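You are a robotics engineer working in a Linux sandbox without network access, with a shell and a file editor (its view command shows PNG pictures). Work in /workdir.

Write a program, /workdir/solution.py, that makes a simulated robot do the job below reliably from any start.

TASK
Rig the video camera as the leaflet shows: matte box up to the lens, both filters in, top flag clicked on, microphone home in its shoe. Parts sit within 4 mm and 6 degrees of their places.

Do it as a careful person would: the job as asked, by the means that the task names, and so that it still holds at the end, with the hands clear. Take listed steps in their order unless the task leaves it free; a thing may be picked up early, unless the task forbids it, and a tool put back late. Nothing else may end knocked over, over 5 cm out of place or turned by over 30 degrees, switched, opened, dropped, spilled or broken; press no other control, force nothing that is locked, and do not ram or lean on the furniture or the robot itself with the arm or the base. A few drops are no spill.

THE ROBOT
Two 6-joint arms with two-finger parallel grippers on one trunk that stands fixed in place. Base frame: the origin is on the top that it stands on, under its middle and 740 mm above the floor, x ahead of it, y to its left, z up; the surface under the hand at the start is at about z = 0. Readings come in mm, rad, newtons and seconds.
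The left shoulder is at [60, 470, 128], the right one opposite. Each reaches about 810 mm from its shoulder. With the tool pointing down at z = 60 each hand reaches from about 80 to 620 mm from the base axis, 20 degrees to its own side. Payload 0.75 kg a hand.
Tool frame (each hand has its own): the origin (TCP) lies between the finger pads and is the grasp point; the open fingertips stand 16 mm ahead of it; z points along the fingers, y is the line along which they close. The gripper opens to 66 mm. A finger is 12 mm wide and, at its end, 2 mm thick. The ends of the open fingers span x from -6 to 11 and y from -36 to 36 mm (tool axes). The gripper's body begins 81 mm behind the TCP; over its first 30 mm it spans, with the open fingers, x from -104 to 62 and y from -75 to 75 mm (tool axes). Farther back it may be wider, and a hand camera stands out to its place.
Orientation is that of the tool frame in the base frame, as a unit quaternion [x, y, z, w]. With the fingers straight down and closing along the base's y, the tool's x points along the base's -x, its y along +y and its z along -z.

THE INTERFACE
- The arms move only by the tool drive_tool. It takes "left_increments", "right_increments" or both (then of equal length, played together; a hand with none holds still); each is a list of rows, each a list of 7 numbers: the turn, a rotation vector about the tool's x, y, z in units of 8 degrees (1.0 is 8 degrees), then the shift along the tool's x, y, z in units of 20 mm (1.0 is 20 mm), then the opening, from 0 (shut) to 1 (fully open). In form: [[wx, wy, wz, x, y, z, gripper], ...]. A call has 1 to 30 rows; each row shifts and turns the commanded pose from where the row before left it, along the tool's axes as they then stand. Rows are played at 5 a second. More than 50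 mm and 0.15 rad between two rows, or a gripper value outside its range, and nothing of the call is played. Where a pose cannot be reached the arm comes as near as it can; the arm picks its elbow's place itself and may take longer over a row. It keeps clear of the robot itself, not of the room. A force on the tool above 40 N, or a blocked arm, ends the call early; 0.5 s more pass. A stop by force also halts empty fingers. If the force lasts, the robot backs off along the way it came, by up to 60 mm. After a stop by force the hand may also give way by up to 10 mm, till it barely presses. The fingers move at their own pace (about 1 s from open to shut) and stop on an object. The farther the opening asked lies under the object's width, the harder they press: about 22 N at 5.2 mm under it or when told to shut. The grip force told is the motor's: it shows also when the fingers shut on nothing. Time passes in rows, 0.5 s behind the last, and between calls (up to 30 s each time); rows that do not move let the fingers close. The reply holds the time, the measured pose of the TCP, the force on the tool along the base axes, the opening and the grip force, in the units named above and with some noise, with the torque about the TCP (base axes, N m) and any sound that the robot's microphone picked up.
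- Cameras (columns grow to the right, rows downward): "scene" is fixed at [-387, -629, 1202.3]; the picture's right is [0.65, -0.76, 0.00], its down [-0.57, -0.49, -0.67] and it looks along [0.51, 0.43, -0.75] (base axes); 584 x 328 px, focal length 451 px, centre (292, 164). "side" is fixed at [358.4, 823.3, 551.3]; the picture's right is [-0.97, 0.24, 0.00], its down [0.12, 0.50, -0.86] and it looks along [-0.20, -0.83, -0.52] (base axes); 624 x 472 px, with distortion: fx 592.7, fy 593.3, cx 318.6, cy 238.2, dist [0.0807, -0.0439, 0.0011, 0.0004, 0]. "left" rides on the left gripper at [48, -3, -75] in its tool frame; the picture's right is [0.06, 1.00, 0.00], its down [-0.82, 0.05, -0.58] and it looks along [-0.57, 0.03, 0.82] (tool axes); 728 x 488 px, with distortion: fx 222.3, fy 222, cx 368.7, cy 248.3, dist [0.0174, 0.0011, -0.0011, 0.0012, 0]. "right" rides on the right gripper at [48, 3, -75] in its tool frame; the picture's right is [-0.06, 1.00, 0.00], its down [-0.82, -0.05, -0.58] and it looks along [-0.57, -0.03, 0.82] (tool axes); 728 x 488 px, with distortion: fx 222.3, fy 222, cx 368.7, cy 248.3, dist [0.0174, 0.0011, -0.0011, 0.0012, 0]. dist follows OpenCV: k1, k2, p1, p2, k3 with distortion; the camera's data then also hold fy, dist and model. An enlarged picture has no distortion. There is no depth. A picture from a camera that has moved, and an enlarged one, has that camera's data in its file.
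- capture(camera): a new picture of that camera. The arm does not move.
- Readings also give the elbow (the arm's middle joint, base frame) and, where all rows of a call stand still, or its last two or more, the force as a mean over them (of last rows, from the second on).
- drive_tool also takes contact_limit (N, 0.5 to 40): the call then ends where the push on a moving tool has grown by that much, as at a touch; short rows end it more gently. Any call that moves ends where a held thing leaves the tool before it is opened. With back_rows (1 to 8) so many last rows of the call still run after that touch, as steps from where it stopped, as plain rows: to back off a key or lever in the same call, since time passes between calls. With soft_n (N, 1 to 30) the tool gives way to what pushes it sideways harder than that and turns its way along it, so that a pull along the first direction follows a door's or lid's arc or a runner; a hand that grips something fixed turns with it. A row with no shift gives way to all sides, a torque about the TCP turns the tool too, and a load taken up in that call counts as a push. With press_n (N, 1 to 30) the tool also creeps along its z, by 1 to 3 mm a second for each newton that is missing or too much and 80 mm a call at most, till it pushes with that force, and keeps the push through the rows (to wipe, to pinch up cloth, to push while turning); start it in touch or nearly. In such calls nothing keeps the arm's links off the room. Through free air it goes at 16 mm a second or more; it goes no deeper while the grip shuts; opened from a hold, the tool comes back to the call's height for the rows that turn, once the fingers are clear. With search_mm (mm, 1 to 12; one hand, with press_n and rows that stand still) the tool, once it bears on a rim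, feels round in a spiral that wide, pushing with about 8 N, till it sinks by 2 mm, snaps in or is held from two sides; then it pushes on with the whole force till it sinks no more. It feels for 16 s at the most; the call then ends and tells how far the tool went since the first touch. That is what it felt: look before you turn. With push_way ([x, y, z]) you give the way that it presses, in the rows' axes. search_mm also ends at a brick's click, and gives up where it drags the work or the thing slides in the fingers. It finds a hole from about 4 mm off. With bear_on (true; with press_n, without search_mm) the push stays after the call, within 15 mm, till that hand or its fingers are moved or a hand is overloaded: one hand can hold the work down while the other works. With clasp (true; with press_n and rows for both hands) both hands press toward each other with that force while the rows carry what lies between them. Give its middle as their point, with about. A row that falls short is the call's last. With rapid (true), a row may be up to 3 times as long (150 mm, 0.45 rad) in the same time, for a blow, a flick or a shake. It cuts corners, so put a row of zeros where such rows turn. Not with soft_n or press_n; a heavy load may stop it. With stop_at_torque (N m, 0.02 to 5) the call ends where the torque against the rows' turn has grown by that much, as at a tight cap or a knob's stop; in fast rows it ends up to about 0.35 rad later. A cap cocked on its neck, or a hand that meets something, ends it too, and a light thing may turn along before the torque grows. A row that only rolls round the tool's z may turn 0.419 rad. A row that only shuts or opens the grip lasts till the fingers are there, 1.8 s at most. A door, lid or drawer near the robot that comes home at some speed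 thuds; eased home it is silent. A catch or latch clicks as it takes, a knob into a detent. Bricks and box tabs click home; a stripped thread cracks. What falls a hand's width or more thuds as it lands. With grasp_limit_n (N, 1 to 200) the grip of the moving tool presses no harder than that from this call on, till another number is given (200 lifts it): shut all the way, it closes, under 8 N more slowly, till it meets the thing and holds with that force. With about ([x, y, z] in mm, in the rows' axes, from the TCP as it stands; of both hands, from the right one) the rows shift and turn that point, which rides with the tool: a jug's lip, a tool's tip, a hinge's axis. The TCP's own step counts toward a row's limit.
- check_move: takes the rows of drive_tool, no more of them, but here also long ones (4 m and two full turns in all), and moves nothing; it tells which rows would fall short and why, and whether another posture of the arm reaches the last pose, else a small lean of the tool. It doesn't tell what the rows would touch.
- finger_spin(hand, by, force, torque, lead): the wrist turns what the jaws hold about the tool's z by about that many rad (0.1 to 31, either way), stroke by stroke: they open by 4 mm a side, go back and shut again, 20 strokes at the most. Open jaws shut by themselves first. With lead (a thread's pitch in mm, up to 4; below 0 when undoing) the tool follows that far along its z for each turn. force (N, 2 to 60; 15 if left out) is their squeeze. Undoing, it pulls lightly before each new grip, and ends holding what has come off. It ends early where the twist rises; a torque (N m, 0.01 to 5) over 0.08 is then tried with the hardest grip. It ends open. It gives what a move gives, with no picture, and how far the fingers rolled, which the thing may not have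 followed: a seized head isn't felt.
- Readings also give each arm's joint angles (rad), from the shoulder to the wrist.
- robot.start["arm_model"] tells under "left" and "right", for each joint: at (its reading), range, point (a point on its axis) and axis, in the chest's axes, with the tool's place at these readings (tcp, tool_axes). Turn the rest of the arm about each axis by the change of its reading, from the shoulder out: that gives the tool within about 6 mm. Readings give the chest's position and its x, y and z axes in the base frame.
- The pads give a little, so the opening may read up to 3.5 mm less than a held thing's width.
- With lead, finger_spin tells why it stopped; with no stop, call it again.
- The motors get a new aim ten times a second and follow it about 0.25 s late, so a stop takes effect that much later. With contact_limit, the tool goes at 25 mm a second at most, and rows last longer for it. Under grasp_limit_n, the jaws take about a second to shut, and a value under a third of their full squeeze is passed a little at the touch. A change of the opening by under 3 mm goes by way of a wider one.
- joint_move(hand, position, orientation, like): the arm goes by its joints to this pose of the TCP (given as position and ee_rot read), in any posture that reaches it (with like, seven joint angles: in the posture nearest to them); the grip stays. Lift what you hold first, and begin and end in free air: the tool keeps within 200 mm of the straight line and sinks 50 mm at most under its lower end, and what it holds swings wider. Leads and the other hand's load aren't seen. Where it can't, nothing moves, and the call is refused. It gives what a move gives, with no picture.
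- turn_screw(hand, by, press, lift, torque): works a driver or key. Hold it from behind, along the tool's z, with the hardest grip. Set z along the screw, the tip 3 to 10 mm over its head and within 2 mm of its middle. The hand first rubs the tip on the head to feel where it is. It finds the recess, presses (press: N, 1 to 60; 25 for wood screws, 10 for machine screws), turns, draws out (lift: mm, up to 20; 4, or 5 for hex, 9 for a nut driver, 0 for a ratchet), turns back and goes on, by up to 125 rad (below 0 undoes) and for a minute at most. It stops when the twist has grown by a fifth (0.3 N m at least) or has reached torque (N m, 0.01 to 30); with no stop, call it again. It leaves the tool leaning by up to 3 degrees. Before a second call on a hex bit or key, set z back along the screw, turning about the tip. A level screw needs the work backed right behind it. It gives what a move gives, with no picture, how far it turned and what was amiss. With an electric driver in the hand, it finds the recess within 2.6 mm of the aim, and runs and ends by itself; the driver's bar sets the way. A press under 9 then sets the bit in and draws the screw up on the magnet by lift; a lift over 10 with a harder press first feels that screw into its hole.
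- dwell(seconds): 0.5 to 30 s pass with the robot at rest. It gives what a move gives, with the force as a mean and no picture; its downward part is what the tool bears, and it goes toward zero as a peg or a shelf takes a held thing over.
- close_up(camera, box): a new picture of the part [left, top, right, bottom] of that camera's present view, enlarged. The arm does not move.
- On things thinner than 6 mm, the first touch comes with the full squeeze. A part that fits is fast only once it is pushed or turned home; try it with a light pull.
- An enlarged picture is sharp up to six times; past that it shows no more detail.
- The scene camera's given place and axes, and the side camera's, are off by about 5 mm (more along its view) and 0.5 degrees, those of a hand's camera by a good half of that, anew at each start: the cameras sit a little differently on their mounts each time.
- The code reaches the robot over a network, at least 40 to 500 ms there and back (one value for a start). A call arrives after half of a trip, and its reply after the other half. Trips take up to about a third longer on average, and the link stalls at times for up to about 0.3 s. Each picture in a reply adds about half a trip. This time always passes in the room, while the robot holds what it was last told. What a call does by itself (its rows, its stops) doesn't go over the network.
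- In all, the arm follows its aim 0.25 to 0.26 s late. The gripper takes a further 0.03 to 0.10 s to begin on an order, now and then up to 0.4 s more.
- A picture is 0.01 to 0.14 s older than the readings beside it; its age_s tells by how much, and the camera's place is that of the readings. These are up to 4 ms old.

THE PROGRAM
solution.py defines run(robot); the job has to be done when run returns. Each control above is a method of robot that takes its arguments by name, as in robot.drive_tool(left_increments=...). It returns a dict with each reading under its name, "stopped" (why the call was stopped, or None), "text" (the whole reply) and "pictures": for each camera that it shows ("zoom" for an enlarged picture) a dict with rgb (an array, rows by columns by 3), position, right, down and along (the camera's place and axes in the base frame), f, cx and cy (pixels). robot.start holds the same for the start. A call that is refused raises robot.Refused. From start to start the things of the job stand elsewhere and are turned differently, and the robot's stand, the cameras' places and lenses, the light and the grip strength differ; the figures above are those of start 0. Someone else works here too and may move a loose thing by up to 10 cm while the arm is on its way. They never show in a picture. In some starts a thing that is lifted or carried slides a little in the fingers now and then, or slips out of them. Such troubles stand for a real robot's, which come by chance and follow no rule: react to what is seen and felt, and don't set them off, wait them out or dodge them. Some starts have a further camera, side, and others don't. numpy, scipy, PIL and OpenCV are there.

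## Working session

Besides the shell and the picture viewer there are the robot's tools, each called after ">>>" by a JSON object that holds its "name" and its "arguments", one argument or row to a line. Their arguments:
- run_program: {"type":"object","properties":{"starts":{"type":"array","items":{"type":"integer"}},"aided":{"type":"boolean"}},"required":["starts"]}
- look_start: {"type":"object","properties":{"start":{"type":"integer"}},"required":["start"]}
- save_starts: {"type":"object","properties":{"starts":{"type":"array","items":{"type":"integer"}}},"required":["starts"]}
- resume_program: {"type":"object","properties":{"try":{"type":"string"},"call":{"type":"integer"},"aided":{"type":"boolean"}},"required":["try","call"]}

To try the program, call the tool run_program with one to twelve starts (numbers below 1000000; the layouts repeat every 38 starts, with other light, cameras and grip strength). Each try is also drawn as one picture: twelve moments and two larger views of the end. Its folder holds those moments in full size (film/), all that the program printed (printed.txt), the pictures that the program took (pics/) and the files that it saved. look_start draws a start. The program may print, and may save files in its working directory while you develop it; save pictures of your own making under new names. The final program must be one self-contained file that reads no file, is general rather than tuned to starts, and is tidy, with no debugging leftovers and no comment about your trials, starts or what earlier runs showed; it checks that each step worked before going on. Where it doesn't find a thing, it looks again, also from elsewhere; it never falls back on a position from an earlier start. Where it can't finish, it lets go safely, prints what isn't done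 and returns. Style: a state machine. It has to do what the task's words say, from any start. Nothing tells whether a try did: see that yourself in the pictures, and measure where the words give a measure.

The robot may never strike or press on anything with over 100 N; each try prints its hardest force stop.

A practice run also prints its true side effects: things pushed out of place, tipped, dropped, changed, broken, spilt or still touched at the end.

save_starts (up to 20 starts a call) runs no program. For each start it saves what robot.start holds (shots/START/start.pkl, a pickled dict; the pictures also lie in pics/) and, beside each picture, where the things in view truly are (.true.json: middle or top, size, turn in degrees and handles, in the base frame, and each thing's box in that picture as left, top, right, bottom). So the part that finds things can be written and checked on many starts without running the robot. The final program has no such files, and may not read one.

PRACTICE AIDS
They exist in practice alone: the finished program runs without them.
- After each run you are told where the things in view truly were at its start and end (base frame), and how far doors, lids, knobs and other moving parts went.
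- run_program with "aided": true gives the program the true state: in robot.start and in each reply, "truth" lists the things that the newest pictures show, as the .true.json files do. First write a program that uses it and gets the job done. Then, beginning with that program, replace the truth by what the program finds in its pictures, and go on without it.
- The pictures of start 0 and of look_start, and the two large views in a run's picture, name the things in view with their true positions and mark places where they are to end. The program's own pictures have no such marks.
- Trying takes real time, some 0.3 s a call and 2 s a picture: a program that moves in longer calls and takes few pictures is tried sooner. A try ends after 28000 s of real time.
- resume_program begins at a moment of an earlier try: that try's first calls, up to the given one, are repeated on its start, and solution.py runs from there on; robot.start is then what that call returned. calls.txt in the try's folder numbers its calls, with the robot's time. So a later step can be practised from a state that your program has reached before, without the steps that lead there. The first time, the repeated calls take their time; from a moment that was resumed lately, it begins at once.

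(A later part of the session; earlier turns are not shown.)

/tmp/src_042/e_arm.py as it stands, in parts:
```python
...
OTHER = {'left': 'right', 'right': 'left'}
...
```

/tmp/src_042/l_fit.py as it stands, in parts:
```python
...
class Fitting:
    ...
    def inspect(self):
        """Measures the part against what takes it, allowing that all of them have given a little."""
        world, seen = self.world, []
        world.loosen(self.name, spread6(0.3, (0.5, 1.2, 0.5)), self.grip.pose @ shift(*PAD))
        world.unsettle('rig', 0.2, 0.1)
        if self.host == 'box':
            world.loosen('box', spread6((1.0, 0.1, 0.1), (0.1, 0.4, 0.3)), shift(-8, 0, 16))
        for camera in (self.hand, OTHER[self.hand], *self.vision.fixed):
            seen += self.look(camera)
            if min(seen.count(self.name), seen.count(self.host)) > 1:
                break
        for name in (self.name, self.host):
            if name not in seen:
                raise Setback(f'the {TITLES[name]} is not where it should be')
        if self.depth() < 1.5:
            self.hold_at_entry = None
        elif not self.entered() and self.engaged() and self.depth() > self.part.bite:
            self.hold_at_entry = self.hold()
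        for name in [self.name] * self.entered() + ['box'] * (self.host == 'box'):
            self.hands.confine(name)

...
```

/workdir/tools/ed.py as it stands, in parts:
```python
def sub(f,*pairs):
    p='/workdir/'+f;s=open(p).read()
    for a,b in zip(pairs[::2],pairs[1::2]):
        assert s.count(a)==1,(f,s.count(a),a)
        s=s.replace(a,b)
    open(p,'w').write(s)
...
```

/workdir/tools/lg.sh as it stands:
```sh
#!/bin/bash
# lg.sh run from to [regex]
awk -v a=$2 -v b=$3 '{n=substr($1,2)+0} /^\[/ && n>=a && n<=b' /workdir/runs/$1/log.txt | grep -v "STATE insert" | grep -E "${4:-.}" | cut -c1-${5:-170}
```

View /workdir/view/a.png

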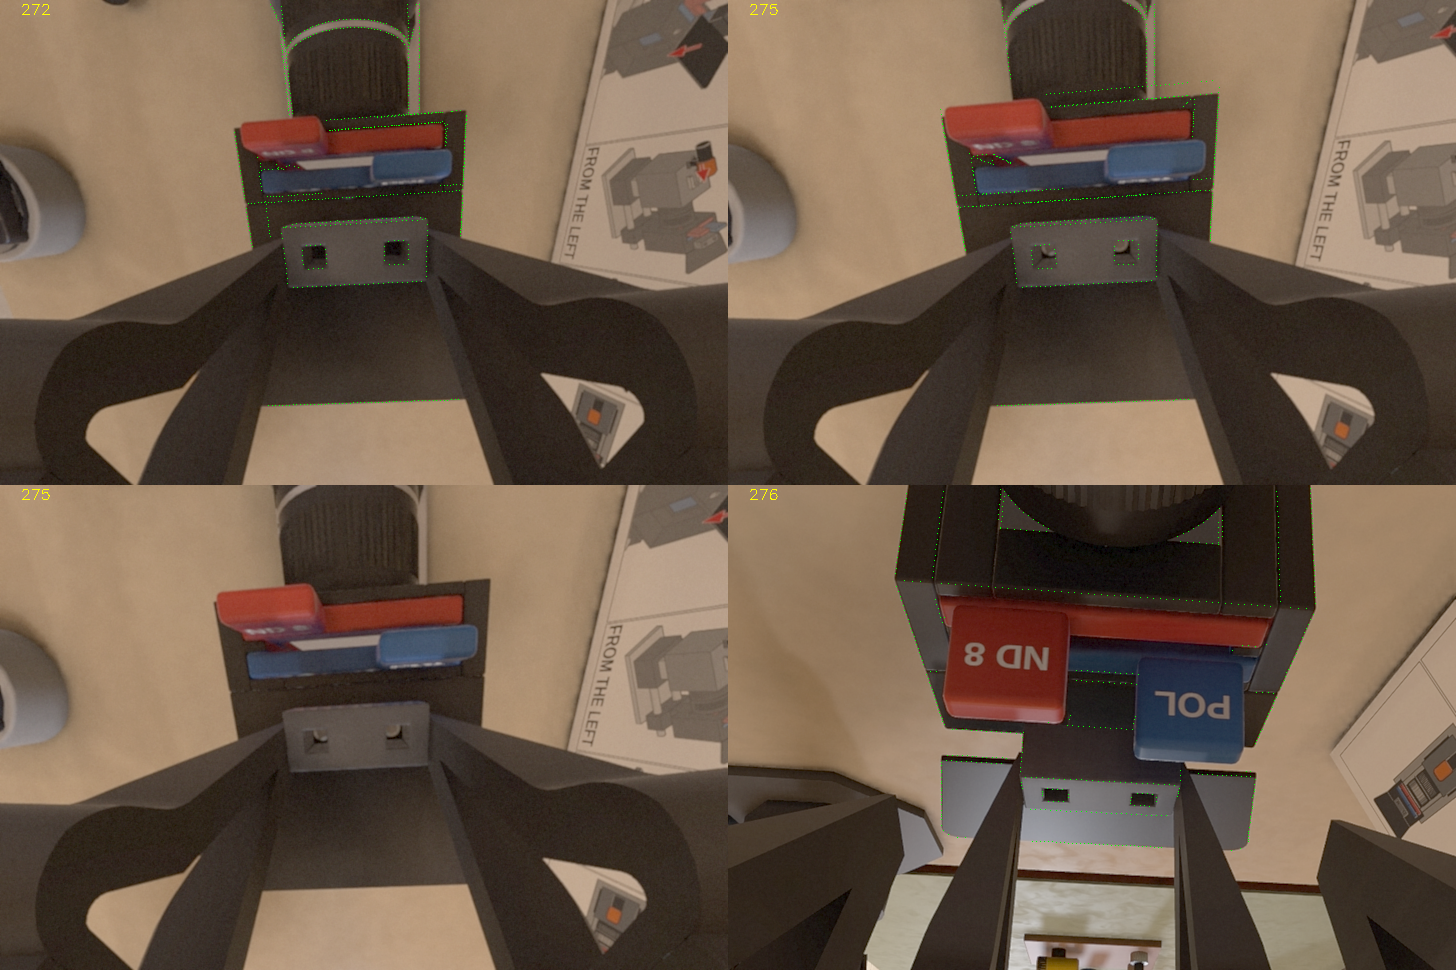

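```bash
cd /workdir; cat > tools/discord.py <<'E'
import glob,re,sys,numpy as np
allv=[]
for f in sorted(sum((glob.glob(f'/workdir/runs/{a}_*/log.txt') for a in sys.argv[1:]),[])):
    seq=[];cur=[];name=None
    def flush():
        global seq
        if seq:
            v=[s for s,b in seq];allv.extend(v)
            if sum(x>25 for x in v)>=3 or seq[-1][1]>=3: print(f.split('/')[-2],name,'b%d'%seq[-1][1],*v[:26])
        seq=[]
    for l in open(f):
        m=re.search(r'fit (\w+) (\w+) q([\d.]+) n(\d+) s(\d+)',l)
        if m and 'WIDE' not in l: cur.append(min(int(m[5]),30))
        elif ' err d' in l: seq.append((sum(cur),int(re.search(r' b(\d+) lag',l)[1])));cur=[]
        elif 'STATE' in l:
            cur=[]
            if 'observe' in l: flush();name=l.split()[4]
    flush()
print(len(allv),np.percentile(allv,[50,75,90,95,99]))
E
python3 tools/discord.py 029 038 040 042 043
```

```text
029_start114 blue b1 17 10 4 31 48 15 40 21 23 25 17 21 30
029_start115 red b0 3 2 6 22 28 31 31 77 21 5
029_start117 mic b5 6 3 5 4 4 0 1 1 0 0 1 2 0 0 2 0 1 3 2 3 2 4 2
029_start122 blue b0 41 37 40 9 6 7 9 6 7 4 4 2
029_start128 flag b5 9 5 4 4 4 5 5 7 5 4 4 4 5 13 6
038_start152 blue b0 39 10 29 17 9 18 39 14 15 6 26 36
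038_start153 blue b3 4 4 4 2 3 1 1 1 3 5 5 4 5 4 10 11
038_start154 mic b3 2 0 2 0 6 1 18 2 9 2 2 1 1 4
038_start157 red b0 39 14 8 7 55 27 16 10 6 8 13 20
038_start159 mic b5 4 2 1 2 3 1 1 2 2 2 1 0 5 0 5 2 3 1 5 1 1 0 3 4 5
038_start162 flag b0 30 29 48 27 16 35
040_start165 blue b0 8 8 3 12 7 8 43 28 10 50 14
040_start165 flag b0 36 36 37 12
040_start165 mic b3 9 5 4 2 3 3 1 2 39 31 7 2 15
040_start168 mic b8 7 3 3 0 1 2 1 1 1 1 3 3 3 1 1 1 1 1 3 3 2 4 1 1 2 1
040_start169 mic b5 6 3 1 2 1 0 0 1 0 0 1 4 1 3 2 0 1 0 0 0 0 3 2 1 8
040_start175 mic b4 8 3 2 1 3 2 2 3 2 2 1 1 1 2 1 3
042_start176 red b0 7 6 8 11 32 23 39 38 18 34 25 37 21 15 14 15 10
042_start176 flag b1 27 28 24 27 14 8 34
042_start176 mic b4 3 2 0 1 0 1 0 1 0 0 0 5 4 2 2 9
042_start177 blue b0 3 3 4 12 6 3 9 43 38 58 23
042_start181 red b0 5 2 7 26 14 17 7 27 7 43 2 7
043_start190 blue b0 8 7 10 13 12 17 32 30 31 28
043_start195 flag b6 8 44 38 37 42 40 38 37 41 37 38 38 42 37 28 35 22 36 29
043_start201 flag b0 38 31 28 18 13 10 14
3039 [ 5. 10. 17. 23. 39.]
```

```bash
cd /workdir; for r in 038_start162 040_start165 042_start176 043_start201; do echo $r; a=$(grep "STATE observe flag" runs/$r/log.txt | head -1 | sed 's/\[\([0-9]*\) .*/\1/'); tools/lg.sh $r $((a-4)) $((a+14)) "box|left flag" 125 | sed 's/ [0-9]*s\]/]/' | head -17; done
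```

```text
038_start162
[250]   fit right box q0.82 n362 s5 (1.1 -0.2 0.1 | -0.1 -1.1 0.2) 
[253]   fit right box q0.72 n490 s4 (0.4 0.7 1.3 | 0.3 -0.2 -0.3) 
[255]   fit right box q0.89 n351 s4 (1.2 0.1 0.3 | 0.0 -1.0 -0.0) 
[256]   fit left box q0.75 n299 s8 (-0.1 -0.1 -0.3 | 0.1 1.3 -0.3) 
[256]   fit left flag q0.87 n201 s12 (1.5 0.5 0.3 | -0.1 -1.2 0.2) 
[256]  err d-17.4 (-0.4 -0.1 25.6 | -0.0 0.9 0.8) box (3.3 -0.1 0.3 | -0.3 -0.8 0.2) grip (1.3 -0.1 0.1 | -0.4 -2.8 0.0)
[258]   fit right box q0.87 n454 s2 (0.8 0.2 0.5 | 0.2 -0.7 0.0) 
[259]   fit left box q0.66 n370 s10 (-1.0 -0.1 -0.5 | 0.1 1.3 0.0) 
[259]   fit left flag q0.76 n172 s12 (1.3 0.4 0.3 | -0.4 -1.2 0.3) 
[259]  err d-5.3 (0.1 -0.6 13.4 | -0.1 0.5 0.6) box (3.8 -0.0 0.2 | -0.2 -1.1 0.2) grip (1.4 -0.1 0.0 | -0.5 -2.7 0.1) b
[265]   fit right box q0.86 n448 s6 (1.0 0.7 0.6 | 0.2 -1.3 0.3) 
[266]   fit left box q0.77 n300 s18 (-0.2 -0.1 -0.2 | -0.0 1.8 0.0) 
[266]   fit left flag q0.87 n147 s18 (1.6 0.7 -0.2 | -0.1 -1.4 0.8) 
[266]  err d3.3 (-0.3 -0.4 4.9 | -0.3 0.6 -0.3) box (2.4 0.1 0.3 | -0.2 -1.6 0.3) grip (1.6 -0.1 -0.4 | -0.6 -2.6 0.2) b
040_start165
[299]   fit right box q0.77 n199 s1 (-0.7 -0.1 -0.5 | 0.0 0.2 0.4) 
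[302]   fit right box q0.69 n218 s0 (-0.3 -0.6 -0.3 | -0.1 0.0 0.2) 
[304]   fit right box q0.65 n194 s0 (-0.2 -0.1 -0.0 | 0.0 0.1 0.0) 
[304]   fit right box q0.68 n183 s9 (-2.1 5.8 -17.7 | 1.2 -1.4 -0.5) WIDE
[305]   fit left box q0.86 n308 s1 (-1.3 1.3 -0.4 | 0.1 0.3 0.1) 
[305]   fit left flag q0.90 n247 s1 (0.2 0.3 0.2 | -0.2 -0.3 0.1) 
[305]  err d-19.0 (0.3 -0.1 27.2 | -0.4 0.4 -0.2) box (0.3 -0.1 -0.0 | -0.2 0.2 -0.3) grip (1.9 -0.0 -0.3 | 0.0 -1.4 -0.
[307]   fit right box q0.69 n226 s0 (-0.2 -0.1 0.4 | -0.1 0.1 0.1) 
[308]   fit left box q0.82 n354 s0 (-0.4 -0.0 0.1 | 0.1 0.1 -0.0) 
[308]   fit left flag q0.83 n238 s2 (0.5 -0.2 0.2 | -0.2 -0.4 -0.1) 
[308]  err d-2.2 (0.6 -2.3 10.4 | -0.6 -0.1 -0.2) box (0.3 -0.1 -0.1 | -0.2 0.3 -0.3) grip (1.9 -0.1 -0.2 | -0.1 -1.5 -0
[316]   fit right box q0.67 n248 s0 (0.2 -0.3 0.2 | -0.1 -0.1 -0.3) 
042_start176
[328]   fit left box q0.79 n343 s1 (-2.4 -0.3 -1.3 | -0.2 0.4 0.1) 
[328]   fit left flag q0.94 n220 s2 (-0.5 0.9 -0.4 | 0.0 0.5 0.4) 
[329]   fit scene box q0.64 n275 s6 (-0.6 -0.9 1.0 | -0.4 0.4 -0.1) 
[329]   fit scene box q0.65 n277 s2 (2.9 -4.6 5.3 | -0.3 0.6 0.0) WIDE
[329]  err d-21.5 (0.5 0.2 29.7 | -0.0 0.8 -0.3) box (1.2 0.4 0.5 | 0.0 0.1 0.6) grip (-2.0 0.1 0.8 | -0.0 5.4 0.1) b0 l
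[332]   fit left box q0.80 n402 s2 (-0.0 -1.1 0.2 | -0.2 -0.2 -0.2) 
[332]   fit left flag q0.92 n208 s3 (-0.1 1.3 0.0 | -0.1 0.3 0.4) 
[333]   fit scene box q0.67 n314 s13 (1.5 -1.6 0.8 | -0.9 -0.8 0.4) 
[333]  err d-3.4 (1.8 1.2 11.6 | 0.0 0.2 0.1) box (0.9 0.4 0.1 | -0.3 -0.1 0.4) grip (-2.1 0.2 0.7 | -0.0 5.6 0.1) b0 la
043_start201
[259]   fit left box q0.74 n450 s8 (-1.4 0.9 0.5 | 1.3 0.1 -0.6) 
[259]   fit left flag q0.83 n249 s5 (1.3 -0.6 -0.7 | -0.7 0.3 0.3) 
[260]   fit scene box q0.60 n336 s14 (-0.2 -0.2 2.4 | 0.6 -0.2 0.6) 
[260]   fit scene box q0.63 n344 s4 (4.2 -5.0 8.5 | 1.2 0.7 0.7) WIDE
[260]  err d-18.4 (2.5 -1.2 26.6 | -0.6 0.8 0.2) box (0.2 -0.5 1.0 | -0.9 -0.1 -0.2) grip (-1.2 0.1 0.6 | 0.4 -0.0 -0.3)
[263]   fit left box q0.69 n397 s8 (-0.4 0.4 -0.4 | 1.1 1.0 -0.1) 
[263]   fit left flag q0.80 n224 s2 (0.6 -0.7 0.2 | -0.4 -0.0 -0.2) 
[264]   fit scene box q0.64 n356 s17 (0.3 0.0 0.8 | -0.4 -1.5 0.7) 
[264]   fit scene box q0.65 n362 s0 (1.4 -1.3 2.3 | -0.5 -1.6 0.9) WIDE
[264]  err d-3.9 (0.0 0.1 12.1 | -0.4 0.4 0.1) box (0.5 -0.3 1.2 | -0.6 -0.3 0.0) grip (-1.1 0.1 0.5 | 0.4 -0.1 -0.2) b0
[268]   fit left box q0.68 n385 s5 (-0.8 0.3 -0.6 | 0.6 1.1 -0.1) 
[268]   fit left flag q0.79 n222 s4 (0.1 0.3 1.1 | -0.1 -0.8 0.3) 
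[269]   fit scene box q0.65 n361 s14 (0.6 -0.2 0.3 | -0.4 -1.5 0.6) 
[269]   fit scene box q0.65 n362 s0 (0.8 -0.5 0.5 | -0.5 -1.6 0.6) WIDE
[269]  err d1.5 (-0.7 -0.3 6.7 | -0.1 -0.4 -0.3) box (0.5 -0.3 1.1 | -0.5 -0.3 0.2) grip (-1.0 0.1 0.4 | 0.3 -0.5 -0.3) 
```

```bash
cd /workdir; PYTHONPATH=tools python3 - <<'E'
from ed import *
sub('src/l_fit.py','''        """Measures the part against what takes it, allowing that all of them have given a little."""
        world, seen = self.world, []
''','''        """Measures the part against what takes it, allowing that all of them have given a little.

        With each balk the other hand looks first, so that one camera's mismatch does not last.
        """
        world, seen = self.world, []
        first = OTHER[self.hand] if self.balks % 2 else self.hand
''','for camera in (self.hand, OTHER[self.hand], *self.vision.fixed):','for camera in (first, OTHER[first], *self.vision.fixed):')
E
tools/bd.sh
```

```text
2498 solution.py
```

>>> {"name": "run_program", "arguments": {
  "starts": [195,202,203,204,205,206,207,208,209,210,211,212]
}}

```text
start 195: the program ran to its end; ended at 762 s after 332 calls; force stops 0; side effects: none; picture: runs/044_start195/film.png
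truly, at the start (base frame, mm): matte box middle [179.0, -85.0, 75.0], turned -160.0 degrees; red filter middle [431.0, 345.0, 61.0], turned -63.0 degrees; blue filter middle [410.0, 388.0, 61.0], turned -63.0 degrees; orange microphone middle [137.0, 178.0, 22.0], turned 105.0 degrees; top flag middle [239.0, -266.0, 8.0], turned -174.0 degrees; filter stand middle [421.0, 367.0, 15.0], turned -63.0 degrees; video camera middle [318.0, 70.0, 88.0], turned -90.0 degrees
truly, at the end (base frame, mm): matte box middle [318.0, -18.0, 97.0], turned -91.0 degrees; red filter middle [318.0, 2.0, 136.0], turned -91.0 degrees; blue filter middle [318.0, -11.0, 136.0], turned -91.0 degrees; orange microphone middle [318.0, 133.0, 190.0], turned -90.0 degrees; top flag middle [318.0, -61.0, 172.0], turned -90.0 degrees; filter stand middle [417.0, 366.0, 15.0], turned -64.0 degrees; video camera middle [318.0, 70.0, 88.0], turned -90.0 degrees
The video camera is rigged.
box b0 0.3>0.5; red b0 -0.3>0.1; blue b0 -1.1>0.4; flag b0 0.6>1.2; mic b0 1.2>1.5

start 202: the program ran to its end; ended at 700 s after 352 calls; force stops 0; side effects: none; picture: runs/044_start202/film.png
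truly, at the start (base frame, mm): matte box middle [66.0, -213.0, 75.0], turned 151.0 degrees; red filter middle [280.0, 183.0, 61.0], turned -75.0 degrees; blue filter middle [267.0, 229.0, 61.0], turned -75.0 degrees; orange microphone middle [123.0, 119.0, 22.0], turned 128.0 degrees; top flag middle [237.0, -319.0, 8.0], turned 100.0 degrees; video camera middle [268.0, -80.0, 88.0], turned -90.0 degrees; filter stand middle [274.0, 206.0, 15.0], turned -75.0 degrees; leaflet middle [536.0, -272.0, 133.0], turned -91.0 degrees
truly, at the end (base frame, mm): matte box middle [268.0, -168.0, 97.0], turned -90.0 degrees; red filter middle [269.0, -148.0, 136.0], turned -90.0 degrees; blue filter middle [268.0, -161.0, 136.0], turned -90.0 degrees; orange microphone middle [268.0, -17.0, 190.0], turned -90.0 degrees; top flag middle [268.0, -211.0, 172.0], turned -90.0 degrees; filter stand middle [274.0, 206.0, 15.0], turned -75.0 degrees; leaflet middle [536.0, -272.0, 133.0], turned -91.0 degrees; video camera middle [268.0, -80.0, 88.0], turned -90.0 degrees
The video camera is rigged.
box b0 0.1>0.5; red b0 -0.0>0.7; blue b0 0.6>1.2; flag b0 -0.0>0.8; mic b0 0.8>1.0

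start 203: the program ran to its end; ended at 718 s after 345 calls; force stops 0; side effects: none; picture: runs/044_start203/film.png
truly, at the start (base frame, mm): matte box middle [309.0, -237.0, 75.0], turned 134.0 degrees; red filter middle [475.0, 317.0, 61.0], turned -57.0 degrees; blue filter middle [449.0, 357.0, 61.0], turned -57.0 degrees; orange microphone middle [192.0, 148.0, 22.0], turned -135.0 degrees; top flag middle [420.0, -386.0, 8.0], turned -91.0 degrees; video camera middle [318.0, 70.0, 88.0], turned -90.0 degrees; leaflet middle [561.0, 22.0, 133.0], turned -96.0 degrees; filter stand middle [462.0, 337.0, 15.0], turned -57.0 degrees
truly, at the end (base frame, mm): matte box middle [318.0, -17.0, 97.0], turned -90.0 degrees; red filter middle [318.0, 3.0, 136.0], turned -90.0 degrees; blue filter middle [319.0, -10.0, 136.0], turned -90.0 degrees; orange microphone middle [319.0, 133.0, 190.0], turned -90.0 degrees; top flag middle [318.0, -61.0, 172.0], turned -90.0 degrees; filter stand middle [461.0, 337.0, 15.0], turned -57.0 degrees; video camera middle [318.0, 70.0, 88.0], turned -90.0 degrees
The video camera is rigged.
box b0 0.2>0.2; red b0 0.2>0.2; blue b0 0.3>0.9; flag b0 -0.2>0.3; mic b0 0.3>0.6

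start 204: the program ran to its end; ended at 605 s after 339 calls; force stops 0; side effects: none; picture: runs/044_start204/film.png
truly, at the start (base frame, mm): matte box middle [297.0, -215.0, 75.0], turned 114.0 degrees; red filter middle [359.0, 203.0, 61.0], turned -87.0 degrees; blue filter middle [357.0, 251.0, 61.0], turned -87.0 degrees; orange microphone middle [132.0, 203.0, 22.0], turned 27.0 degrees; top flag middle [86.0, -157.0, 8.0], turned -76.0 degrees; video camera middle [268.0, 20.0, 88.0], turned -90.0 degrees; filter stand middle [358.0, 227.0, 15.0], turned -87.0 degrees; leaflet middle [509.0, -142.0, 133.0], turned -82.0 degrees
truly, at the end (base frame, mm): matte box middle [268.0, -67.0, 97.0], turned -90.0 degrees; red filter middle [268.0, -47.0, 136.0], turned -90.0 degrees; blue filter middle [268.0, -61.0, 136.0], turned -89.0 degrees; orange microphone middle [268.0, 84.0, 190.0], turned -90.0 degrees; top flag middle [268.0, -111.0, 172.0], turned -90.0 degrees; filter stand middle [357.0, 227.0, 15.0], turned -87.0 degrees; video camera middle [268.0, 20.0, 88.0], turned -90.0 degrees; leaflet middle [509.0, -142.0, 133.0], turned -82.0 degrees
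The video camera is rigged.
box b0 0.2>0.4; red b0 1.1>1.7; blue b0 -0.2>0.4; flag b0 0.8>-0.7; mic b0 -0.7>0.5

start 205: the program ran to its end; ended at 715 s after 360 calls; force stops 0; side effects: none; picture: runs/044_start205/film.png
truly, at the start (base frame, mm): matte box middle [142.0, -244.0, 75.0], turned -100.0 degrees; red filter middle [349.0, 229.0, 61.0], turned -120.0 degrees; blue filter middle [374.0, 270.0, 61.0], turned -120.0 degrees; orange microphone middle [43.0, 214.0, 22.0], turned -152.0 degrees; top flag middle [237.0, -364.0, 8.0], turned 178.0 degrees; video camera middle [218.0, -30.0, 88.0], turned -90.0 degrees; leaflet middle [410.0, -135.0, 133.0], turned -94.0 degrees; filter stand middle [362.0, 249.0, 15.0], turned -120.0 degrees
truly, at the end (base frame, mm): matte box middle [218.0, -117.0, 97.0], turned -90.0 degrees; red filter middle [218.0, -98.0, 136.0], turned -90.0 degrees; blue filter middle [218.0, -110.0, 136.0], turned -90.0 degrees; orange microphone middle [218.0, 33.0, 190.0], turned -90.0 degrees; top flag middle [218.0, -161.0, 172.0], turned -90.0 degrees; filter stand middle [362.0, 249.0, 15.0], turned -120.0 degrees; leaflet middle [410.0, -135.0, 133.0], turned -94.0 degrees
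The video camera is rigged.
box b0 0.2>0.2; red b0 -0.1>1.1; blue b0 0.1>0.3; flag b0 -0.3>-0.3; RELOC; mic b0 -0.3>0.8

start 206: the program ran to its end; ended at 817 s after 438 calls; force stops 0; side effects: none; picture: runs/044_start206/film.png
truly, at the start (base frame, mm): matte box middle [64.0, -135.0, 75.0], turned 157.0 degrees; red filter middle [268.0, 301.0, 61.0], turned -67.0 degrees; blue filter middle [249.0, 346.0, 61.0], turned -67.0 degrees; orange microphone middle [133.0, 335.0, 22.0], turned -80.0 degrees; top flag middle [164.0, -140.0, 8.0], turned -1.0 degrees; filter stand middle [258.0, 324.0, 15.0], turned -67.0 degrees; video camera middle [118.0, 70.0, 88.0], turned -90.0 degrees
truly, at the end (base frame, mm): matte box middle [118.0, -18.0, 97.0], turned -90.0 degrees; red filter middle [118.0, 2.0, 136.0], turned -90.0 degrees; blue filter middle [118.0, -11.0, 136.0], turned -90.0 degrees; orange microphone middle [118.0, 133.0, 190.0], turned -90.0 degrees; top flag middle [118.0, -61.0, 172.0], turned -90.0 degrees; filter stand middle [256.0, 323.0, 15.0], turned -67.0 degrees; video camera middle [118.0, 70.0, 88.0], turned -90.0 degrees
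The video camera is rigged.
box b0 0.9>0.7; red b0 0.1>0.3; blue b3 0.9>1.2; flag b0 1.5>-0.7; mic b1 -0.7>0.3; flag b0 1.9>0.8

start 207: the program ran to its end; ended at 785 s after 386 calls; force stops 0; side effects: none; picture: runs/044_start207/film.png
truly, at the start (base frame, mm): matte box middle [185.0, -275.0, 75.0], turned 82.0 degrees; red filter middle [393.0, 103.0, 61.0], turned -101.0 degrees; blue filter middle [402.0, 150.0, 61.0], turned -101.0 degrees; orange microphone middle [270.0, 210.0, 22.0], turned 123.0 degrees; top flag middle [37.0, -152.0, 8.0], turned -162.0 degrees; video camera middle [218.0, -30.0, 88.0], turned -90.0 degrees; leaflet middle [424.0, -270.0, 133.0], turned -80.0 degrees; filter stand middle [398.0, 127.0, 15.0], turned -101.0 degrees
truly, at the end (base frame, mm): matte box middle [218.0, -117.0, 97.0], turned -90.0 degrees; red filter middle [218.0, -97.0, 136.0], turned -90.0 degrees; blue filter middle [218.0, -110.0, 136.0], turned -90.0 degrees; orange microphone middle [218.0, 34.0, 190.0], turned -90.0 degrees; top flag middle [218.0, -161.0, 172.0], turned -90.0 degrees; leaflet middle [424.0, -270.0, 133.0], turned -80.0 degrees; filter stand middle [396.0, 127.0, 15.0], turned -101.0 degrees; video camera middle [218.0, -30.0, 88.0], turned -90.0 degrees
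The video camera is rigged.
box b0 0.7>0.5; red b0 0.2>2.2; box b0 0.1>0.5; blue b0 -0.9>0.4; flag b0 -1.6>0.3; mic b0 0.3>0.1

start 208: the program ran to its end; ended at 591 s after 329 calls; force stops 0; side effects: none; picture: runs/044_start208/film.png
truly, at the start (base frame, mm): matte box middle [7.0, -261.0, 75.0], turned 32.0 degrees; red filter middle [251.0, 112.0, 61.0], turned -127.0 degrees; blue filter middle [280.0, 150.0, 61.0], turned -127.0 degrees; orange microphone middle [132.0, 251.0, 22.0], turned -120.0 degrees; top flag middle [165.0, -271.0, 8.0], turned -80.0 degrees; leaflet middle [381.0, -209.0, 133.0], turned -89.0 degrees; video camera middle [118.0, -30.0, 88.0], turned -90.0 degrees; filter stand middle [265.0, 131.0, 15.0], turned -127.0 degrees
truly, at the end (base frame, mm): matte box middle [118.0, -117.0, 97.0], turned -90.0 degrees; red filter middle [118.0, -98.0, 136.0], turned -90.0 degrees; blue filter middle [118.0, -111.0, 136.0], turned -90.0 degrees; orange microphone middle [118.0, 33.0, 190.0], turned -90.0 degrees; top flag middle [118.0, -161.0, 172.0], turned -90.0 degrees; leaflet middle [381.0, -209.0, 133.0], turned -89.0 degrees; filter stand middle [264.0, 131.0, 15.0], turned -128.0 degrees
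The video camera is rigged.
box b0 0.9>0.7; red b0 0.1>0.7; blue b0 -0.4>-1.2; flag b0 -0.1>0.3; mic b0 0.3>0.1

start 209: the program ran to its end; ended at 1650 s after 817 calls; force stops 1, the hardest at 40 N; side effects: video camera is still touched; picture: runs/044_start209/film.png
truly, at the start (base frame, mm): matte box middle [368.0, -227.0, 75.0], turned -23.0 degrees; red filter middle [499.0, 191.0, 61.0], turned -105.0 degrees; blue filter middle [511.0, 238.0, 61.0], turned -105.0 degrees; orange microphone middle [105.0, 313.0, 22.0], turned -135.0 degrees; top flag middle [335.0, -458.0, 8.0], turned 92.0 degrees; video camera middle [318.0, -30.0, 88.0], turned -90.0 degrees; leaflet middle [564.0, -239.0, 133.0], turned -100.0 degrees; filter stand middle [505.0, 214.0, 15.0], turned -105.0 degrees
truly, at the end (base frame, mm): matte box middle [318.0, -117.0, 97.0], turned -90.0 degrees; red filter middle [318.0, -98.0, 136.0], turned -90.0 degrees; blue filter middle [318.0, -111.0, 136.0], turned -90.0 degrees; orange microphone middle [317.0, 102.0, 18.0], turned 0.0 degrees; top flag middle [318.0, -161.0, 172.0], turned -90.0 degrees; video camera middle [318.0, -30.0, 88.0], turned -90.0 degrees; filter stand middle [503.0, 216.0, 15.0], turned -105.0 degrees; leaflet middle [564.0, -239.0, 133.0], turned -100.0 degrees
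insert: the microphone does not go in
insert: stopped in row 27 (left hand): the force on the tool passed its limit at 40 N (the readings are from after the stop); the commanded pose is now the measured one
set_down: no free way for the right arm
set_down: the right arm was stopped on its way (out of reach)
lift: out of reach
lift: out of reach
lift: out of reach
lift: out of reach
lift: out of reach
lift: out of reach
lift: out of reach
lift: out of reach
lift: out of reach
lift: out of reach
lift: out of reach
lift: out of reach
give_up: no free way for the left arm
retire: no free way for the left arm
Not in place: microphone
box b0 -0.1>-0.2; red b0 0.2>1.2; blue b0 1.9>2.1; RELOC; flag b0 -0.4>0.4

start 210: the program ran to its end; ended at 791 s after 378 calls; force stops 0; side effects: none; picture: runs/044_start210/film.png
truly, at the start (base frame, mm): matte box middle [246.0, -329.0, 75.0], turned 95.0 degrees; red filter middle [306.0, 177.0, 61.0], turned -112.0 degrees; blue filter middle [324.0, 221.0, 61.0], turned -112.0 degrees; orange microphone middle [446.0, -6.0, 22.0], turned -69.0 degrees; top flag middle [312.0, -517.0, 8.0], turned 64.0 degrees; video camera middle [268.0, -80.0, 88.0], turned -90.0 degrees; leaflet middle [504.0, -341.0, 133.0], turned -86.0 degrees; filter stand middle [315.0, 199.0, 15.0], turned -112.0 degrees
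truly, at the end (base frame, mm): matte box middle [268.0, -168.0, 97.0], turned -91.0 degrees; red filter middle [268.0, -149.0, 136.0], turned -91.0 degrees; blue filter middle [268.0, -161.0, 136.0], turned -91.0 degrees; orange microphone middle [268.0, -17.0, 190.0], turned -90.0 degrees; top flag middle [268.0, -212.0, 172.0], turned -90.0 degrees; leaflet middle [504.0, -341.0, 133.0], turned -86.0 degrees; filter stand middle [315.0, 199.0, 15.0], turned -112.0 degrees; video camera middle [268.0, -80.0, 88.0], turned -90.0 degrees
The video camera is rigged.
box b0 0.6>0.7; red b0 0.3>0.6; red b0 0.1>0.0; blue b0 0.2>0.3; flag b0 0.1>0.9; mic b0 1.0>1.2

start 211: the program ran to its end; ended at 726 s after 400 calls; force stops 0; side effects: none; picture: runs/044_start211/film.png
truly, at the start (base frame, mm): matte box middle [397.0, 55.0, 75.0], turned 165.0 degrees; red filter middle [435.0, 179.0, 61.0], turned -79.0 degrees; blue filter middle [426.0, 226.0, 61.0], turned -79.0 degrees; orange microphone middle [291.0, 408.0, 22.0], turned -176.0 degrees; top flag middle [199.0, -368.0, 8.0], turned 130.0 degrees; video camera middle [268.0, 20.0, 88.0], turned -90.0 degrees; filter stand middle [430.0, 203.0, 15.0], turned -79.0 degrees
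truly, at the end (base frame, mm): matte box middle [268.0, -67.0, 97.0], turned -90.0 degrees; red filter middle [268.0, -48.0, 136.0], turned -90.0 degrees; blue filter middle [268.0, -60.0, 136.0], turned -90.0 degrees; orange microphone middle [268.0, 83.0, 190.0], turned -90.0 degrees; top flag middle [268.0, -111.0, 172.0], turned -90.0 degrees; filter stand middle [430.0, 202.0, 15.0], turned -79.0 degrees; video camera middle [268.0, 20.0, 88.0], turned -90.0 degrees
  [273] +Z0(203,-368,8) ? r18 lean0 >set_down+Z0(280,-220,8)
  [291] +Z0(280,-220,9) ? r42 lean0 >fit
The video camera is rigged.
box b0 0.8>0.9; red b0 0.0>0.1; blue b0 -0.1>0.4; flag b0 -0.1>0.5; mic b0 0.5>0.6

start 212: the program ran to its end; ended at 740 s after 340 calls; force stops 0; side effects: none; picture: runs/044_start212/film.png
truly, at the start (base frame, mm): matte box middle [148.0, 16.0, 75.0], turned 158.0 degrees; red filter middle [477.0, 266.0, 61.0], turned -63.0 degrees; blue filter middle [455.0, 309.0, 61.0], turned -63.0 degrees; orange microphone middle [304.0, 343.0, 22.0], turned -84.0 degrees; top flag middle [215.0, -284.0, 8.0], turned 115.0 degrees; video camera middle [318.0, 70.0, 88.0], turned -90.0 degrees; filter stand middle [466.0, 288.0, 15.0], turned -63.0 degrees; leaflet middle [511.0, -161.0, 133.0], turned -91.0 degrees
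truly, at the end (base frame, mm): matte box middle [318.0, -17.0, 97.0], turned -90.0 degrees; red filter middle [318.0, 2.0, 136.0], turned -90.0 degrees; blue filter middle [319.0, -10.0, 136.0], turned -90.0 degrees; orange microphone middle [318.0, 133.0, 190.0], turned -90.0 degrees; top flag middle [318.0, -61.0, 172.0], turned -90.0 degrees; video camera middle [318.0, 70.0, 88.0], turned -90.0 degrees; filter stand middle [466.0, 288.0, 15.0], turned -63.0 degrees; leaflet middle [511.0, -161.0, 133.0], turned -91.0 degrees
The video camera is rigged.
box b0 0.3>0.3; red b0 -0.4>0.7; blue b0 -0.8>0.1; flag b0 0.3>0.4; RELOC; mic b0 0.4>0.6
```

```bash
cd /workdir; r=044_start209; a=$(grep "STATE plan mic" runs/$r/log.txt | head -1 | sed 's/\[\([0-9]*\) .*/\1/'); tools/lg.sh $r $a 900 "err|REPLY|SETBACK|STATE|PLAN" 150 | sed 's/ [0-9]*s\]/]/' | head -100
```

```text
[307] STATE choose flag
[307] STATE plan mic
[321] PLAN [321] +Z0(103,315,22) ? l23 lean19 >fit
[321] STATE approach mic
[328] STATE grasp mic
[330] STATE lift mic left gap 21.70 (2.8 -0.3 -0.3 | 0.5 0.4 1.2)
[332] STATE carry mic left gap 21.70 (2.8 -0.3 -0.2 | 0.5 0.2 1.2)
[339] STATE observe mic left gap 21.70 (2.7 -0.3 -0.2 | 0.4 0.3 1.0)
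[342]  err d-16.4 (-46.4 -0.8 19.0 | 0.8 -0.3 -0.5) grip (2.7 -0.3 -0.4 | 0.6 0.5 0.9) b0 lag0.0
[345]  err d-4.9 (-34.9 -1.5 3.4 | 0.3 0.2 -0.5) grip (2.7 -0.3 -0.4 | 0.6 0.5 0.9) b0 lag0.0
[354]  err d2.1 (-27.9 0.3 0.6 | 0.3 -0.3 -0.0) grip (2.8 -0.3 -0.5 | 0.6 0.4 0.7) b0 lag1.7
[358]  err d3.9 (-26.1 0.7 0.4 | -0.1 -0.4 -0.0) grip (2.8 -0.4 -0.5 | 0.5 0.4 0.6) b0 lag2.0
[362]  err d2.3 (-27.7 1.0 1.3 | 0.1 0.5 0.2) grip (2.8 -0.4 -0.6 | 0.5 0.4 0.6) b0 lag2.0
[365]  err d-2.0 (-32.0 -0.4 0.2 | 0.1 0.4 0.1) grip (2.7 -0.2 -0.3 | 0.6 0.1 0.6) b1 lag2.0
[370]  err d1.4 (-28.6 -1.4 0.5 | 0.1 -0.1 -0.0) grip (2.6 -0.2 -0.3 | 0.4 0.2 0.5) b1 lag1.4
[374]  err d1.4 (-28.6 -1.4 1.2 | 0.0 0.2 -0.1) grip (2.7 -0.3 -0.3 | 0.4 0.2 0.5) b1 lag1.2
[377]  err d-3.6 (-33.6 0.3 0.2 | -0.1 -0.0 0.2) grip (2.7 -0.3 -0.5 | 0.3 0.3 0.5) b2 lag0.0
[382]  err d1.9 (-28.1 -0.7 2.9 | 0.1 -0.2 -0.2) grip (2.7 -0.3 -0.5 | 0.3 0.2 0.5) b2 lag1.0
[387]  err d3.9 (-26.1 -0.6 0.5 | -0.0 -0.1 -0.2) grip (2.8 -0.4 -0.5 | 0.3 0.1 0.4) b2 lag1.9
[391]  err d3.5 (-26.5 -0.7 0.6 | -0.0 0.4 -0.3) grip (2.9 -0.4 -0.6 | 0.3 -0.1 0.4) b2 lag1.9
[394]  err d-1.3 (-31.3 -1.7 0.3 | -0.2 0.6 -0.1) grip (2.7 -0.2 -0.3 | 0.2 -0.3 0.5) b3 lag1.9
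[399]  err d-0.1 (-30.1 -2.0 0.7 | -0.1 -0.1 -0.2) grip (2.7 -0.3 -0.4 | 0.2 -0.3 0.5) b3 lag2.2
[402]  err d-4.1 (-34.1 -1.6 0.2 | 0.1 -0.3 0.3) grip (2.7 -0.3 -0.5 | 0.2 -0.1 0.5) b4 lag0.0
[409]  err d-0.0 (-30.0 -3.3 1.4 | -0.2 0.2 -0.2) grip (2.8 -0.3 -0.5 | 0.1 -0.2 0.4) b4 lag1.8
[412]  err d-5.7 (-35.7 0.1 0.3 | 0.2 0.2 0.2) grip (2.7 -0.3 -0.4 | 0.1 -0.4 0.5) b5 lag0.0
[422]  err d2.0 (-28.0 -1.2 1.0 | -0.2 -0.4 -0.4) grip (2.7 -0.3 -0.4 | -0.1 -0.4 0.4) b5 lag2.4
[427]  err d4.0 (-26.0 -0.8 0.8 | -0.5 -0.4 -0.1) grip (2.8 -0.4 -0.4 | -0.3 -0.5 0.3) b5 lag3.0
[432]  err d4.8 (-25.2 -0.7 0.3 | 0.2 0.0 -0.0) grip (2.8 -0.3 -0.5 | -0.1 -0.4 0.3) b5 lag3.0
[435]  err d-0.4 (-30.4 -1.5 0.1 | -0.1 0.3 0.3) grip (2.7 -0.4 -0.5 | -0.1 -0.3 0.4) b6 lag3.0
[440]  err d-0.3 (-30.3 -3.5 3.0 | 0.1 0.1 -0.3) grip (2.8 -0.4 -0.6 | -0.1 -0.3 0.4) b6 lag3.0
[443]  err d-7.9 (-37.9 -2.9 0.4 | 0.0 0.1 0.1) grip (2.7 -0.3 -0.4 | -0.2 -0.4 0.4) b7 lag0.0
[453]  err d-0.4 (-30.4 -2.6 0.5 | -0.5 0.1 -0.3) grip (2.7 -0.3 -0.4 | -0.4 -0.5 0.4) b7 lag2.4
[456]  err d-6.9 (-36.9 0.9 0.2 | 0.2 0.1 0.0) grip (2.8 -0.4 -0.6 | -0.4 -0.4 0.4) b8 lag0.0
[466]  err d1.4 (-28.6 -1.5 1.9 | 0.0 -0.3 -0.4) grip (2.8 -0.4 -0.6 | -0.5 -0.4 0.3) b8 lag2.4
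[471]  err d2.0 (-28.0 -1.2 2.7 | 0.2 -0.3 -0.3) grip (2.8 -0.5 -0.6 | -0.5 -0.4 0.3) b8 lag3.0
[474]  err d-2.2 (-32.2 -2.7 0.6 | -2.8 0.2 -0.1) grip (6.4 -0.9 -2.9 | -3.5 -0.5 0.8) b9 lag3.0
[479]  err d1.2 (-28.8 -4.8 4.4 | -0.3 -0.8 -0.6) grip (6.3 -0.9 -2.9 | -3.6 -0.3 0.8) b9 lag3.0
[484]  err d-0.1 (-30.1 -2.6 0.3 | -0.1 -0.1 -0.3) grip (6.4 -0.9 -2.9 | -3.5 -0.3 0.7) b9 lag3.0
[487]  err d-9.9 (-39.9 -1.2 0.2 | 0.3 0.1 -0.3) grip (6.4 -0.9 -3.0 | -3.5 -0.2 0.8) b10 lag0.0
[497]  err d0.1 (-29.9 -3.4 0.1 | 0.0 -0.2 -0.7) grip (6.4 -0.9 -3.0 | -3.4 -0.2 0.7) b10 lag2.4
[500]  err d-11.4 (-41.4 -2.0 1.7 | 0.0 0.4 -0.0) grip (6.4 -0.9 -2.9 | -3.5 -0.3 0.8) b11 lag0.0
[510]  err d-0.1 (-30.1 -3.7 1.7 | 0.1 -0.2 -0.8) grip (6.4 -0.9 -2.9 | -3.6 -0.3 0.8) b11 lag2.4
[513]  err d-7.2 (-37.2 -1.8 0.1 | 0.4 -0.3 0.1) grip (6.4 -0.9 -3.0 | -3.4 -0.2 0.7) b12 lag0.0
[523]  err d-1.0 (-31.0 -4.8 0.8 | 0.1 -0.3 -0.8) grip (6.4 -0.9 -3.1 | -3.3 -0.1 0.7) b12 lag2.4
[526]  err d-4.8 (-34.8 -4.0 0.2 | -0.4 -0.1 -0.7) grip (6.4 -0.8 -2.9 | -3.5 -0.2 0.7) b13 lag0.0
[536]  err d-0.8 (-30.8 -4.7 1.0 | -0.2 -0.5 -0.8) grip (6.3 -0.9 -2.9 | -3.5 -0.1 0.8) b13 lag2.4
[539]  err d-6.7 (-36.7 -3.2 0.1 | 0.1 -0.1 -0.5) grip (6.4 -0.9 -3.0 | -3.4 0.1 0.7) b14 lag0.0
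[549]  err d-2.6 (-32.6 -6.7 0.2 | -0.2 -0.2 -0.7) grip (6.3 -0.9 -3.0 | -3.2 0.2 0.7) b14 lag2.4
[552]  err d-5.7 (-35.7 -5.8 0.2 | -0.3 -0.2 -0.4) grip (6.3 -0.8 -2.8 | -3.4 0.2 0.7) b15 lag0.0
[557] SETBACK the microphone does not go in
[557] STATE recover mic left gap 21.50 (6.3 -0.8 -2.8 | -3.4 0.2 0.7)
[558] STATE lift mic left gap 21.50 (6.3 -0.9 -2.9 | -3.4 0.3 0.8)
[560] STATE carry mic left gap 21.50 (6.3 -0.9 -3.0 | -3.4 0.3 0.8)
[571] STATE observe mic left gap 21.50 (6.9 -0.9 -3.5 | -3.4 -3.5 0.8)
[574]  err d-26.2 (-56.2 -2.8 10.0 | 0.1 4.0 -0.9) grip (6.8 -0.9 -3.5 | -3.4 -3.5 0.9) b0 lag0.0
[577]  err d-9.6 (-39.6 -3.1 -0.1 | 0.2 0.0 -0.2) grip (6.8 -0.9 -3.5 | -3.3 -3.3 0.8) b0 lag0.0
[587]  err d-2.8 (-32.8 -5.0 0.0 | 0.1 -0.0 -0.1) grip (6.8 -0.9 -3.6 | -3.2 -3.1 0.8) b0 lag2.4
[590]  err d-7.0 (-37.0 -5.4 0.2 | -0.1 -0.3 -0.3) grip (6.7 -0.9 -3.4 | -3.4 -3.1 0.8) b1 lag0.0
[600]  err d-1.8 (-31.8 -4.5 0.4 | 0.1 -0.3 -0.7) grip (6.7 -0.9 -3.4 | -3.5 -2.9 0.8) b1 lag2.4
[603]  err d-5.0 (-35.0 -4.4 0.3 | 0.2 -0.6 -0.4) grip (6.8 -1.0 -3.5 | -3.5 -2.8 0.8) b2 lag0.0
[613]  err d-1.1 (-31.1 -6.5 0.1 | 0.0 -0.3 -0.9) grip (6.7 -1.0 -3.5 | -3.4 -2.5 0.8) b2 lag2.4
[616]  err d-6.3 (-36.3 -5.7 0.3 | 0.0 -0.1 -0.4) grip (6.7 -0.9 -3.4 | -3.5 -2.7 0.8) b3 lag0.0
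[626]  err d-1.5 (-31.5 -4.5 0.5 | 0.2 -0.3 -0.9) grip (6.7 -0.9 -3.4 | -3.5 -2.5 0.8) b3 lag2.4
[629]  err d-6.4 (-36.4 -4.1 0.3 | 0.3 -0.4 -0.4) grip (6.7 -1.0 -3.5 | -3.6 -2.3 0.8) b4 lag0.0
[639]  err d-2.0 (-32.0 -5.6 0.3 | 0.1 -0.5 -0.8) grip (6.7 -1.0 -3.5 | -3.7 -2.2 0.9) b4 lag2.4
[642]  err d-8.1 (-38.1 -4.2 0.3 | 0.6 -0.3 -0.5) grip (6.6 -0.9 -3.3 | -3.4 -2.2 0.8) b5 lag0.0
[652]  err d-3.5 (-33.5 -4.0 0.7 | 0.2 -0.4 -0.8) grip (6.6 -0.9 -3.3 | -3.6 -2.1 0.8) b5 lag2.4
[655]  err d-9.1 (-39.1 -2.6 0.3 | 0.2 -0.2 -0.5) grip (6.6 -1.0 -3.4 | -3.6 -2.0 0.8) b6 lag0.0
[665]  err d-2.8 (-32.8 -7.1 0.1 | 0.0 -0.2 -1.2) grip (6.6 -1.0 -3.4 | -3.6 -1.8 0.8) b6 lag2.4
[668]  err d-8.3 (-38.3 -6.2 0.3 | 0.1 -0.1 -0.6) grip (6.5 -0.9 -3.3 | -3.6 -1.8 0.9) b7 lag0.0
[678]  err d-5.1 (-35.1 -8.7 0.7 | 0.2 -0.4 -1.0) grip (6.5 -0.9 -3.2 | -3.8 -1.7 0.9) b7 lag2.4
[681]  err d-11.0 (-41.0 -5.2 0.1 | 0.3 -0.1 -0.6) grip (6.6 -1.0 -3.4 | -3.8 -1.5 0.8) b8 lag0.0
[691]  err d-4.0 (-34.0 -7.9 0.2 | 0.3 -0.2 -1.1) grip (6.5 -1.0 -3.4 | -3.9 -1.3 0.9) b8 lag2.4
[694]  err d-11.1 (-41.1 -8.6 0.3 | 0.2 -0.1 -0.7) grip (6.5 -0.9 -3.2 | -3.8 -1.3 0.9) b9 lag0.0
[704]  err d-4.6 (-34.6 -9.4 0.7 | 0.5 -0.6 -1.4) grip (6.4 -0.9 -3.2 | -3.8 -1.1 0.8) b9 lag2.4
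[707]  err d-11.2 (-41.2 -7.7 0.2 | 0.1 -0.3 -0.4) grip (6.5 -1.0 -3.3 | -4.0 -0.9 0.9) b10 lag0.0
[717]  err d-2.7 (-32.7 -7.9 0.4 | 0.5 -1.1 -1.3) grip (6.4 -1.0 -3.3 | -4.0 -0.6 0.9) b10 lag2.4
[720]  err d-10.8 (-40.8 -7.2 0.3 | 0.3 -0.2 -0.6) grip (6.4 -0.9 -3.2 | -4.1 -0.7 0.9) b11 lag0.0
[730]  err d-2.5 (-32.5 -8.7 0.7 | 0.3 -0.9 -1.4) grip (6.3 -1.0 -3.1 | -4.0 -0.4 0.9) b11 lag2.4
[733]  err d-10.2 (-40.2 -8.8 0.4 | 0.2 -0.6 -0.6) grip (6.4 -1.1 -3.2 | -4.2 -0.2 0.9) b12 lag0.0
[743]  err d-4.7 (-34.7 -5.7 0.7 | 0.9 -1.6 -0.7) grip (6.2 -1.1 -3.1 | -4.2 0.9 0.9) b12 lag2.4
[746]  err d-11.6 (-41.6 -5.9 0.4 | 0.5 -0.8 -0.3) grip (6.1 -1.0 -2.9 | -4.2 1.2 0.9) b13 lag0.0
[756]  err d-0.6 (-30.6 -5.5 3.0 | 0.3 -7.1 0.3) grip (5.4 -0.9 -2.4 | -4.5 7.8 0.7) b13 lag2.4
[759]  err d-9.7 (-39.7 -7.8 1.4 | 0.7 -3.6 -0.1) grip (5.1 -1.0 -2.1 | -4.5 11.2 0.7) b14 lag0.0
[769]  err d3.3 (-26.7 -4.0 14.6 | 1.0 -26.9 4.0) grip (3.2 -0.7 2.3 | -3.9 38.1 -0.1) b14 lag2.4
[771] REPLY stopped in row 27 (left hand): the force on the tool passed its limit at 40 N (the readings are from after the stop); the commanded 
[771] SETBACK stopped in row 27 (left hand): the force on the tool passed its limit at 40 N (the readings are from after the stop); the commande
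[771] STATE recover mic left gap 21.50 (3.2 -0.7 2.3 | -3.9 38.1 -0.1)
[772] STATE lift mic left gap 21.50 (2.3 -0.5 7.6 | -3.9 70.7 -1.3)
[773] REPLY None ['stops so far: 1, the hardest at 40 N']
[775] REPLY None ['stops so far: 1, the hardest at 40 N']
[777] REPLY None ['stops so far: 1, the hardest at 40 N']
[779] REPLY None ['stops so far: 1, the hardest at 40 N']
[780] STATE set_down mic left gap 21.50 (5.2 -0.1 10.7 | -3.6 78.7 -1.9)
[780] SETBACK no free way for the right arm
[780] STATE recover mic left gap 21.50 (5.2 -0.1 10.7 | -3.6 78.7 -1.9)
[781] STATE lift mic left gap 21.50 (5.2 -0.1 10.7 | -3.6 78.7 -1.9)
[782] REPLY None ['stops so far: 1, the hardest at 40 N']
[784] REPLY None ['stops so far: 1, the hardest at 40 N']
[786] REPLY None ['stops so far: 1, the hardest at 40 N']
```

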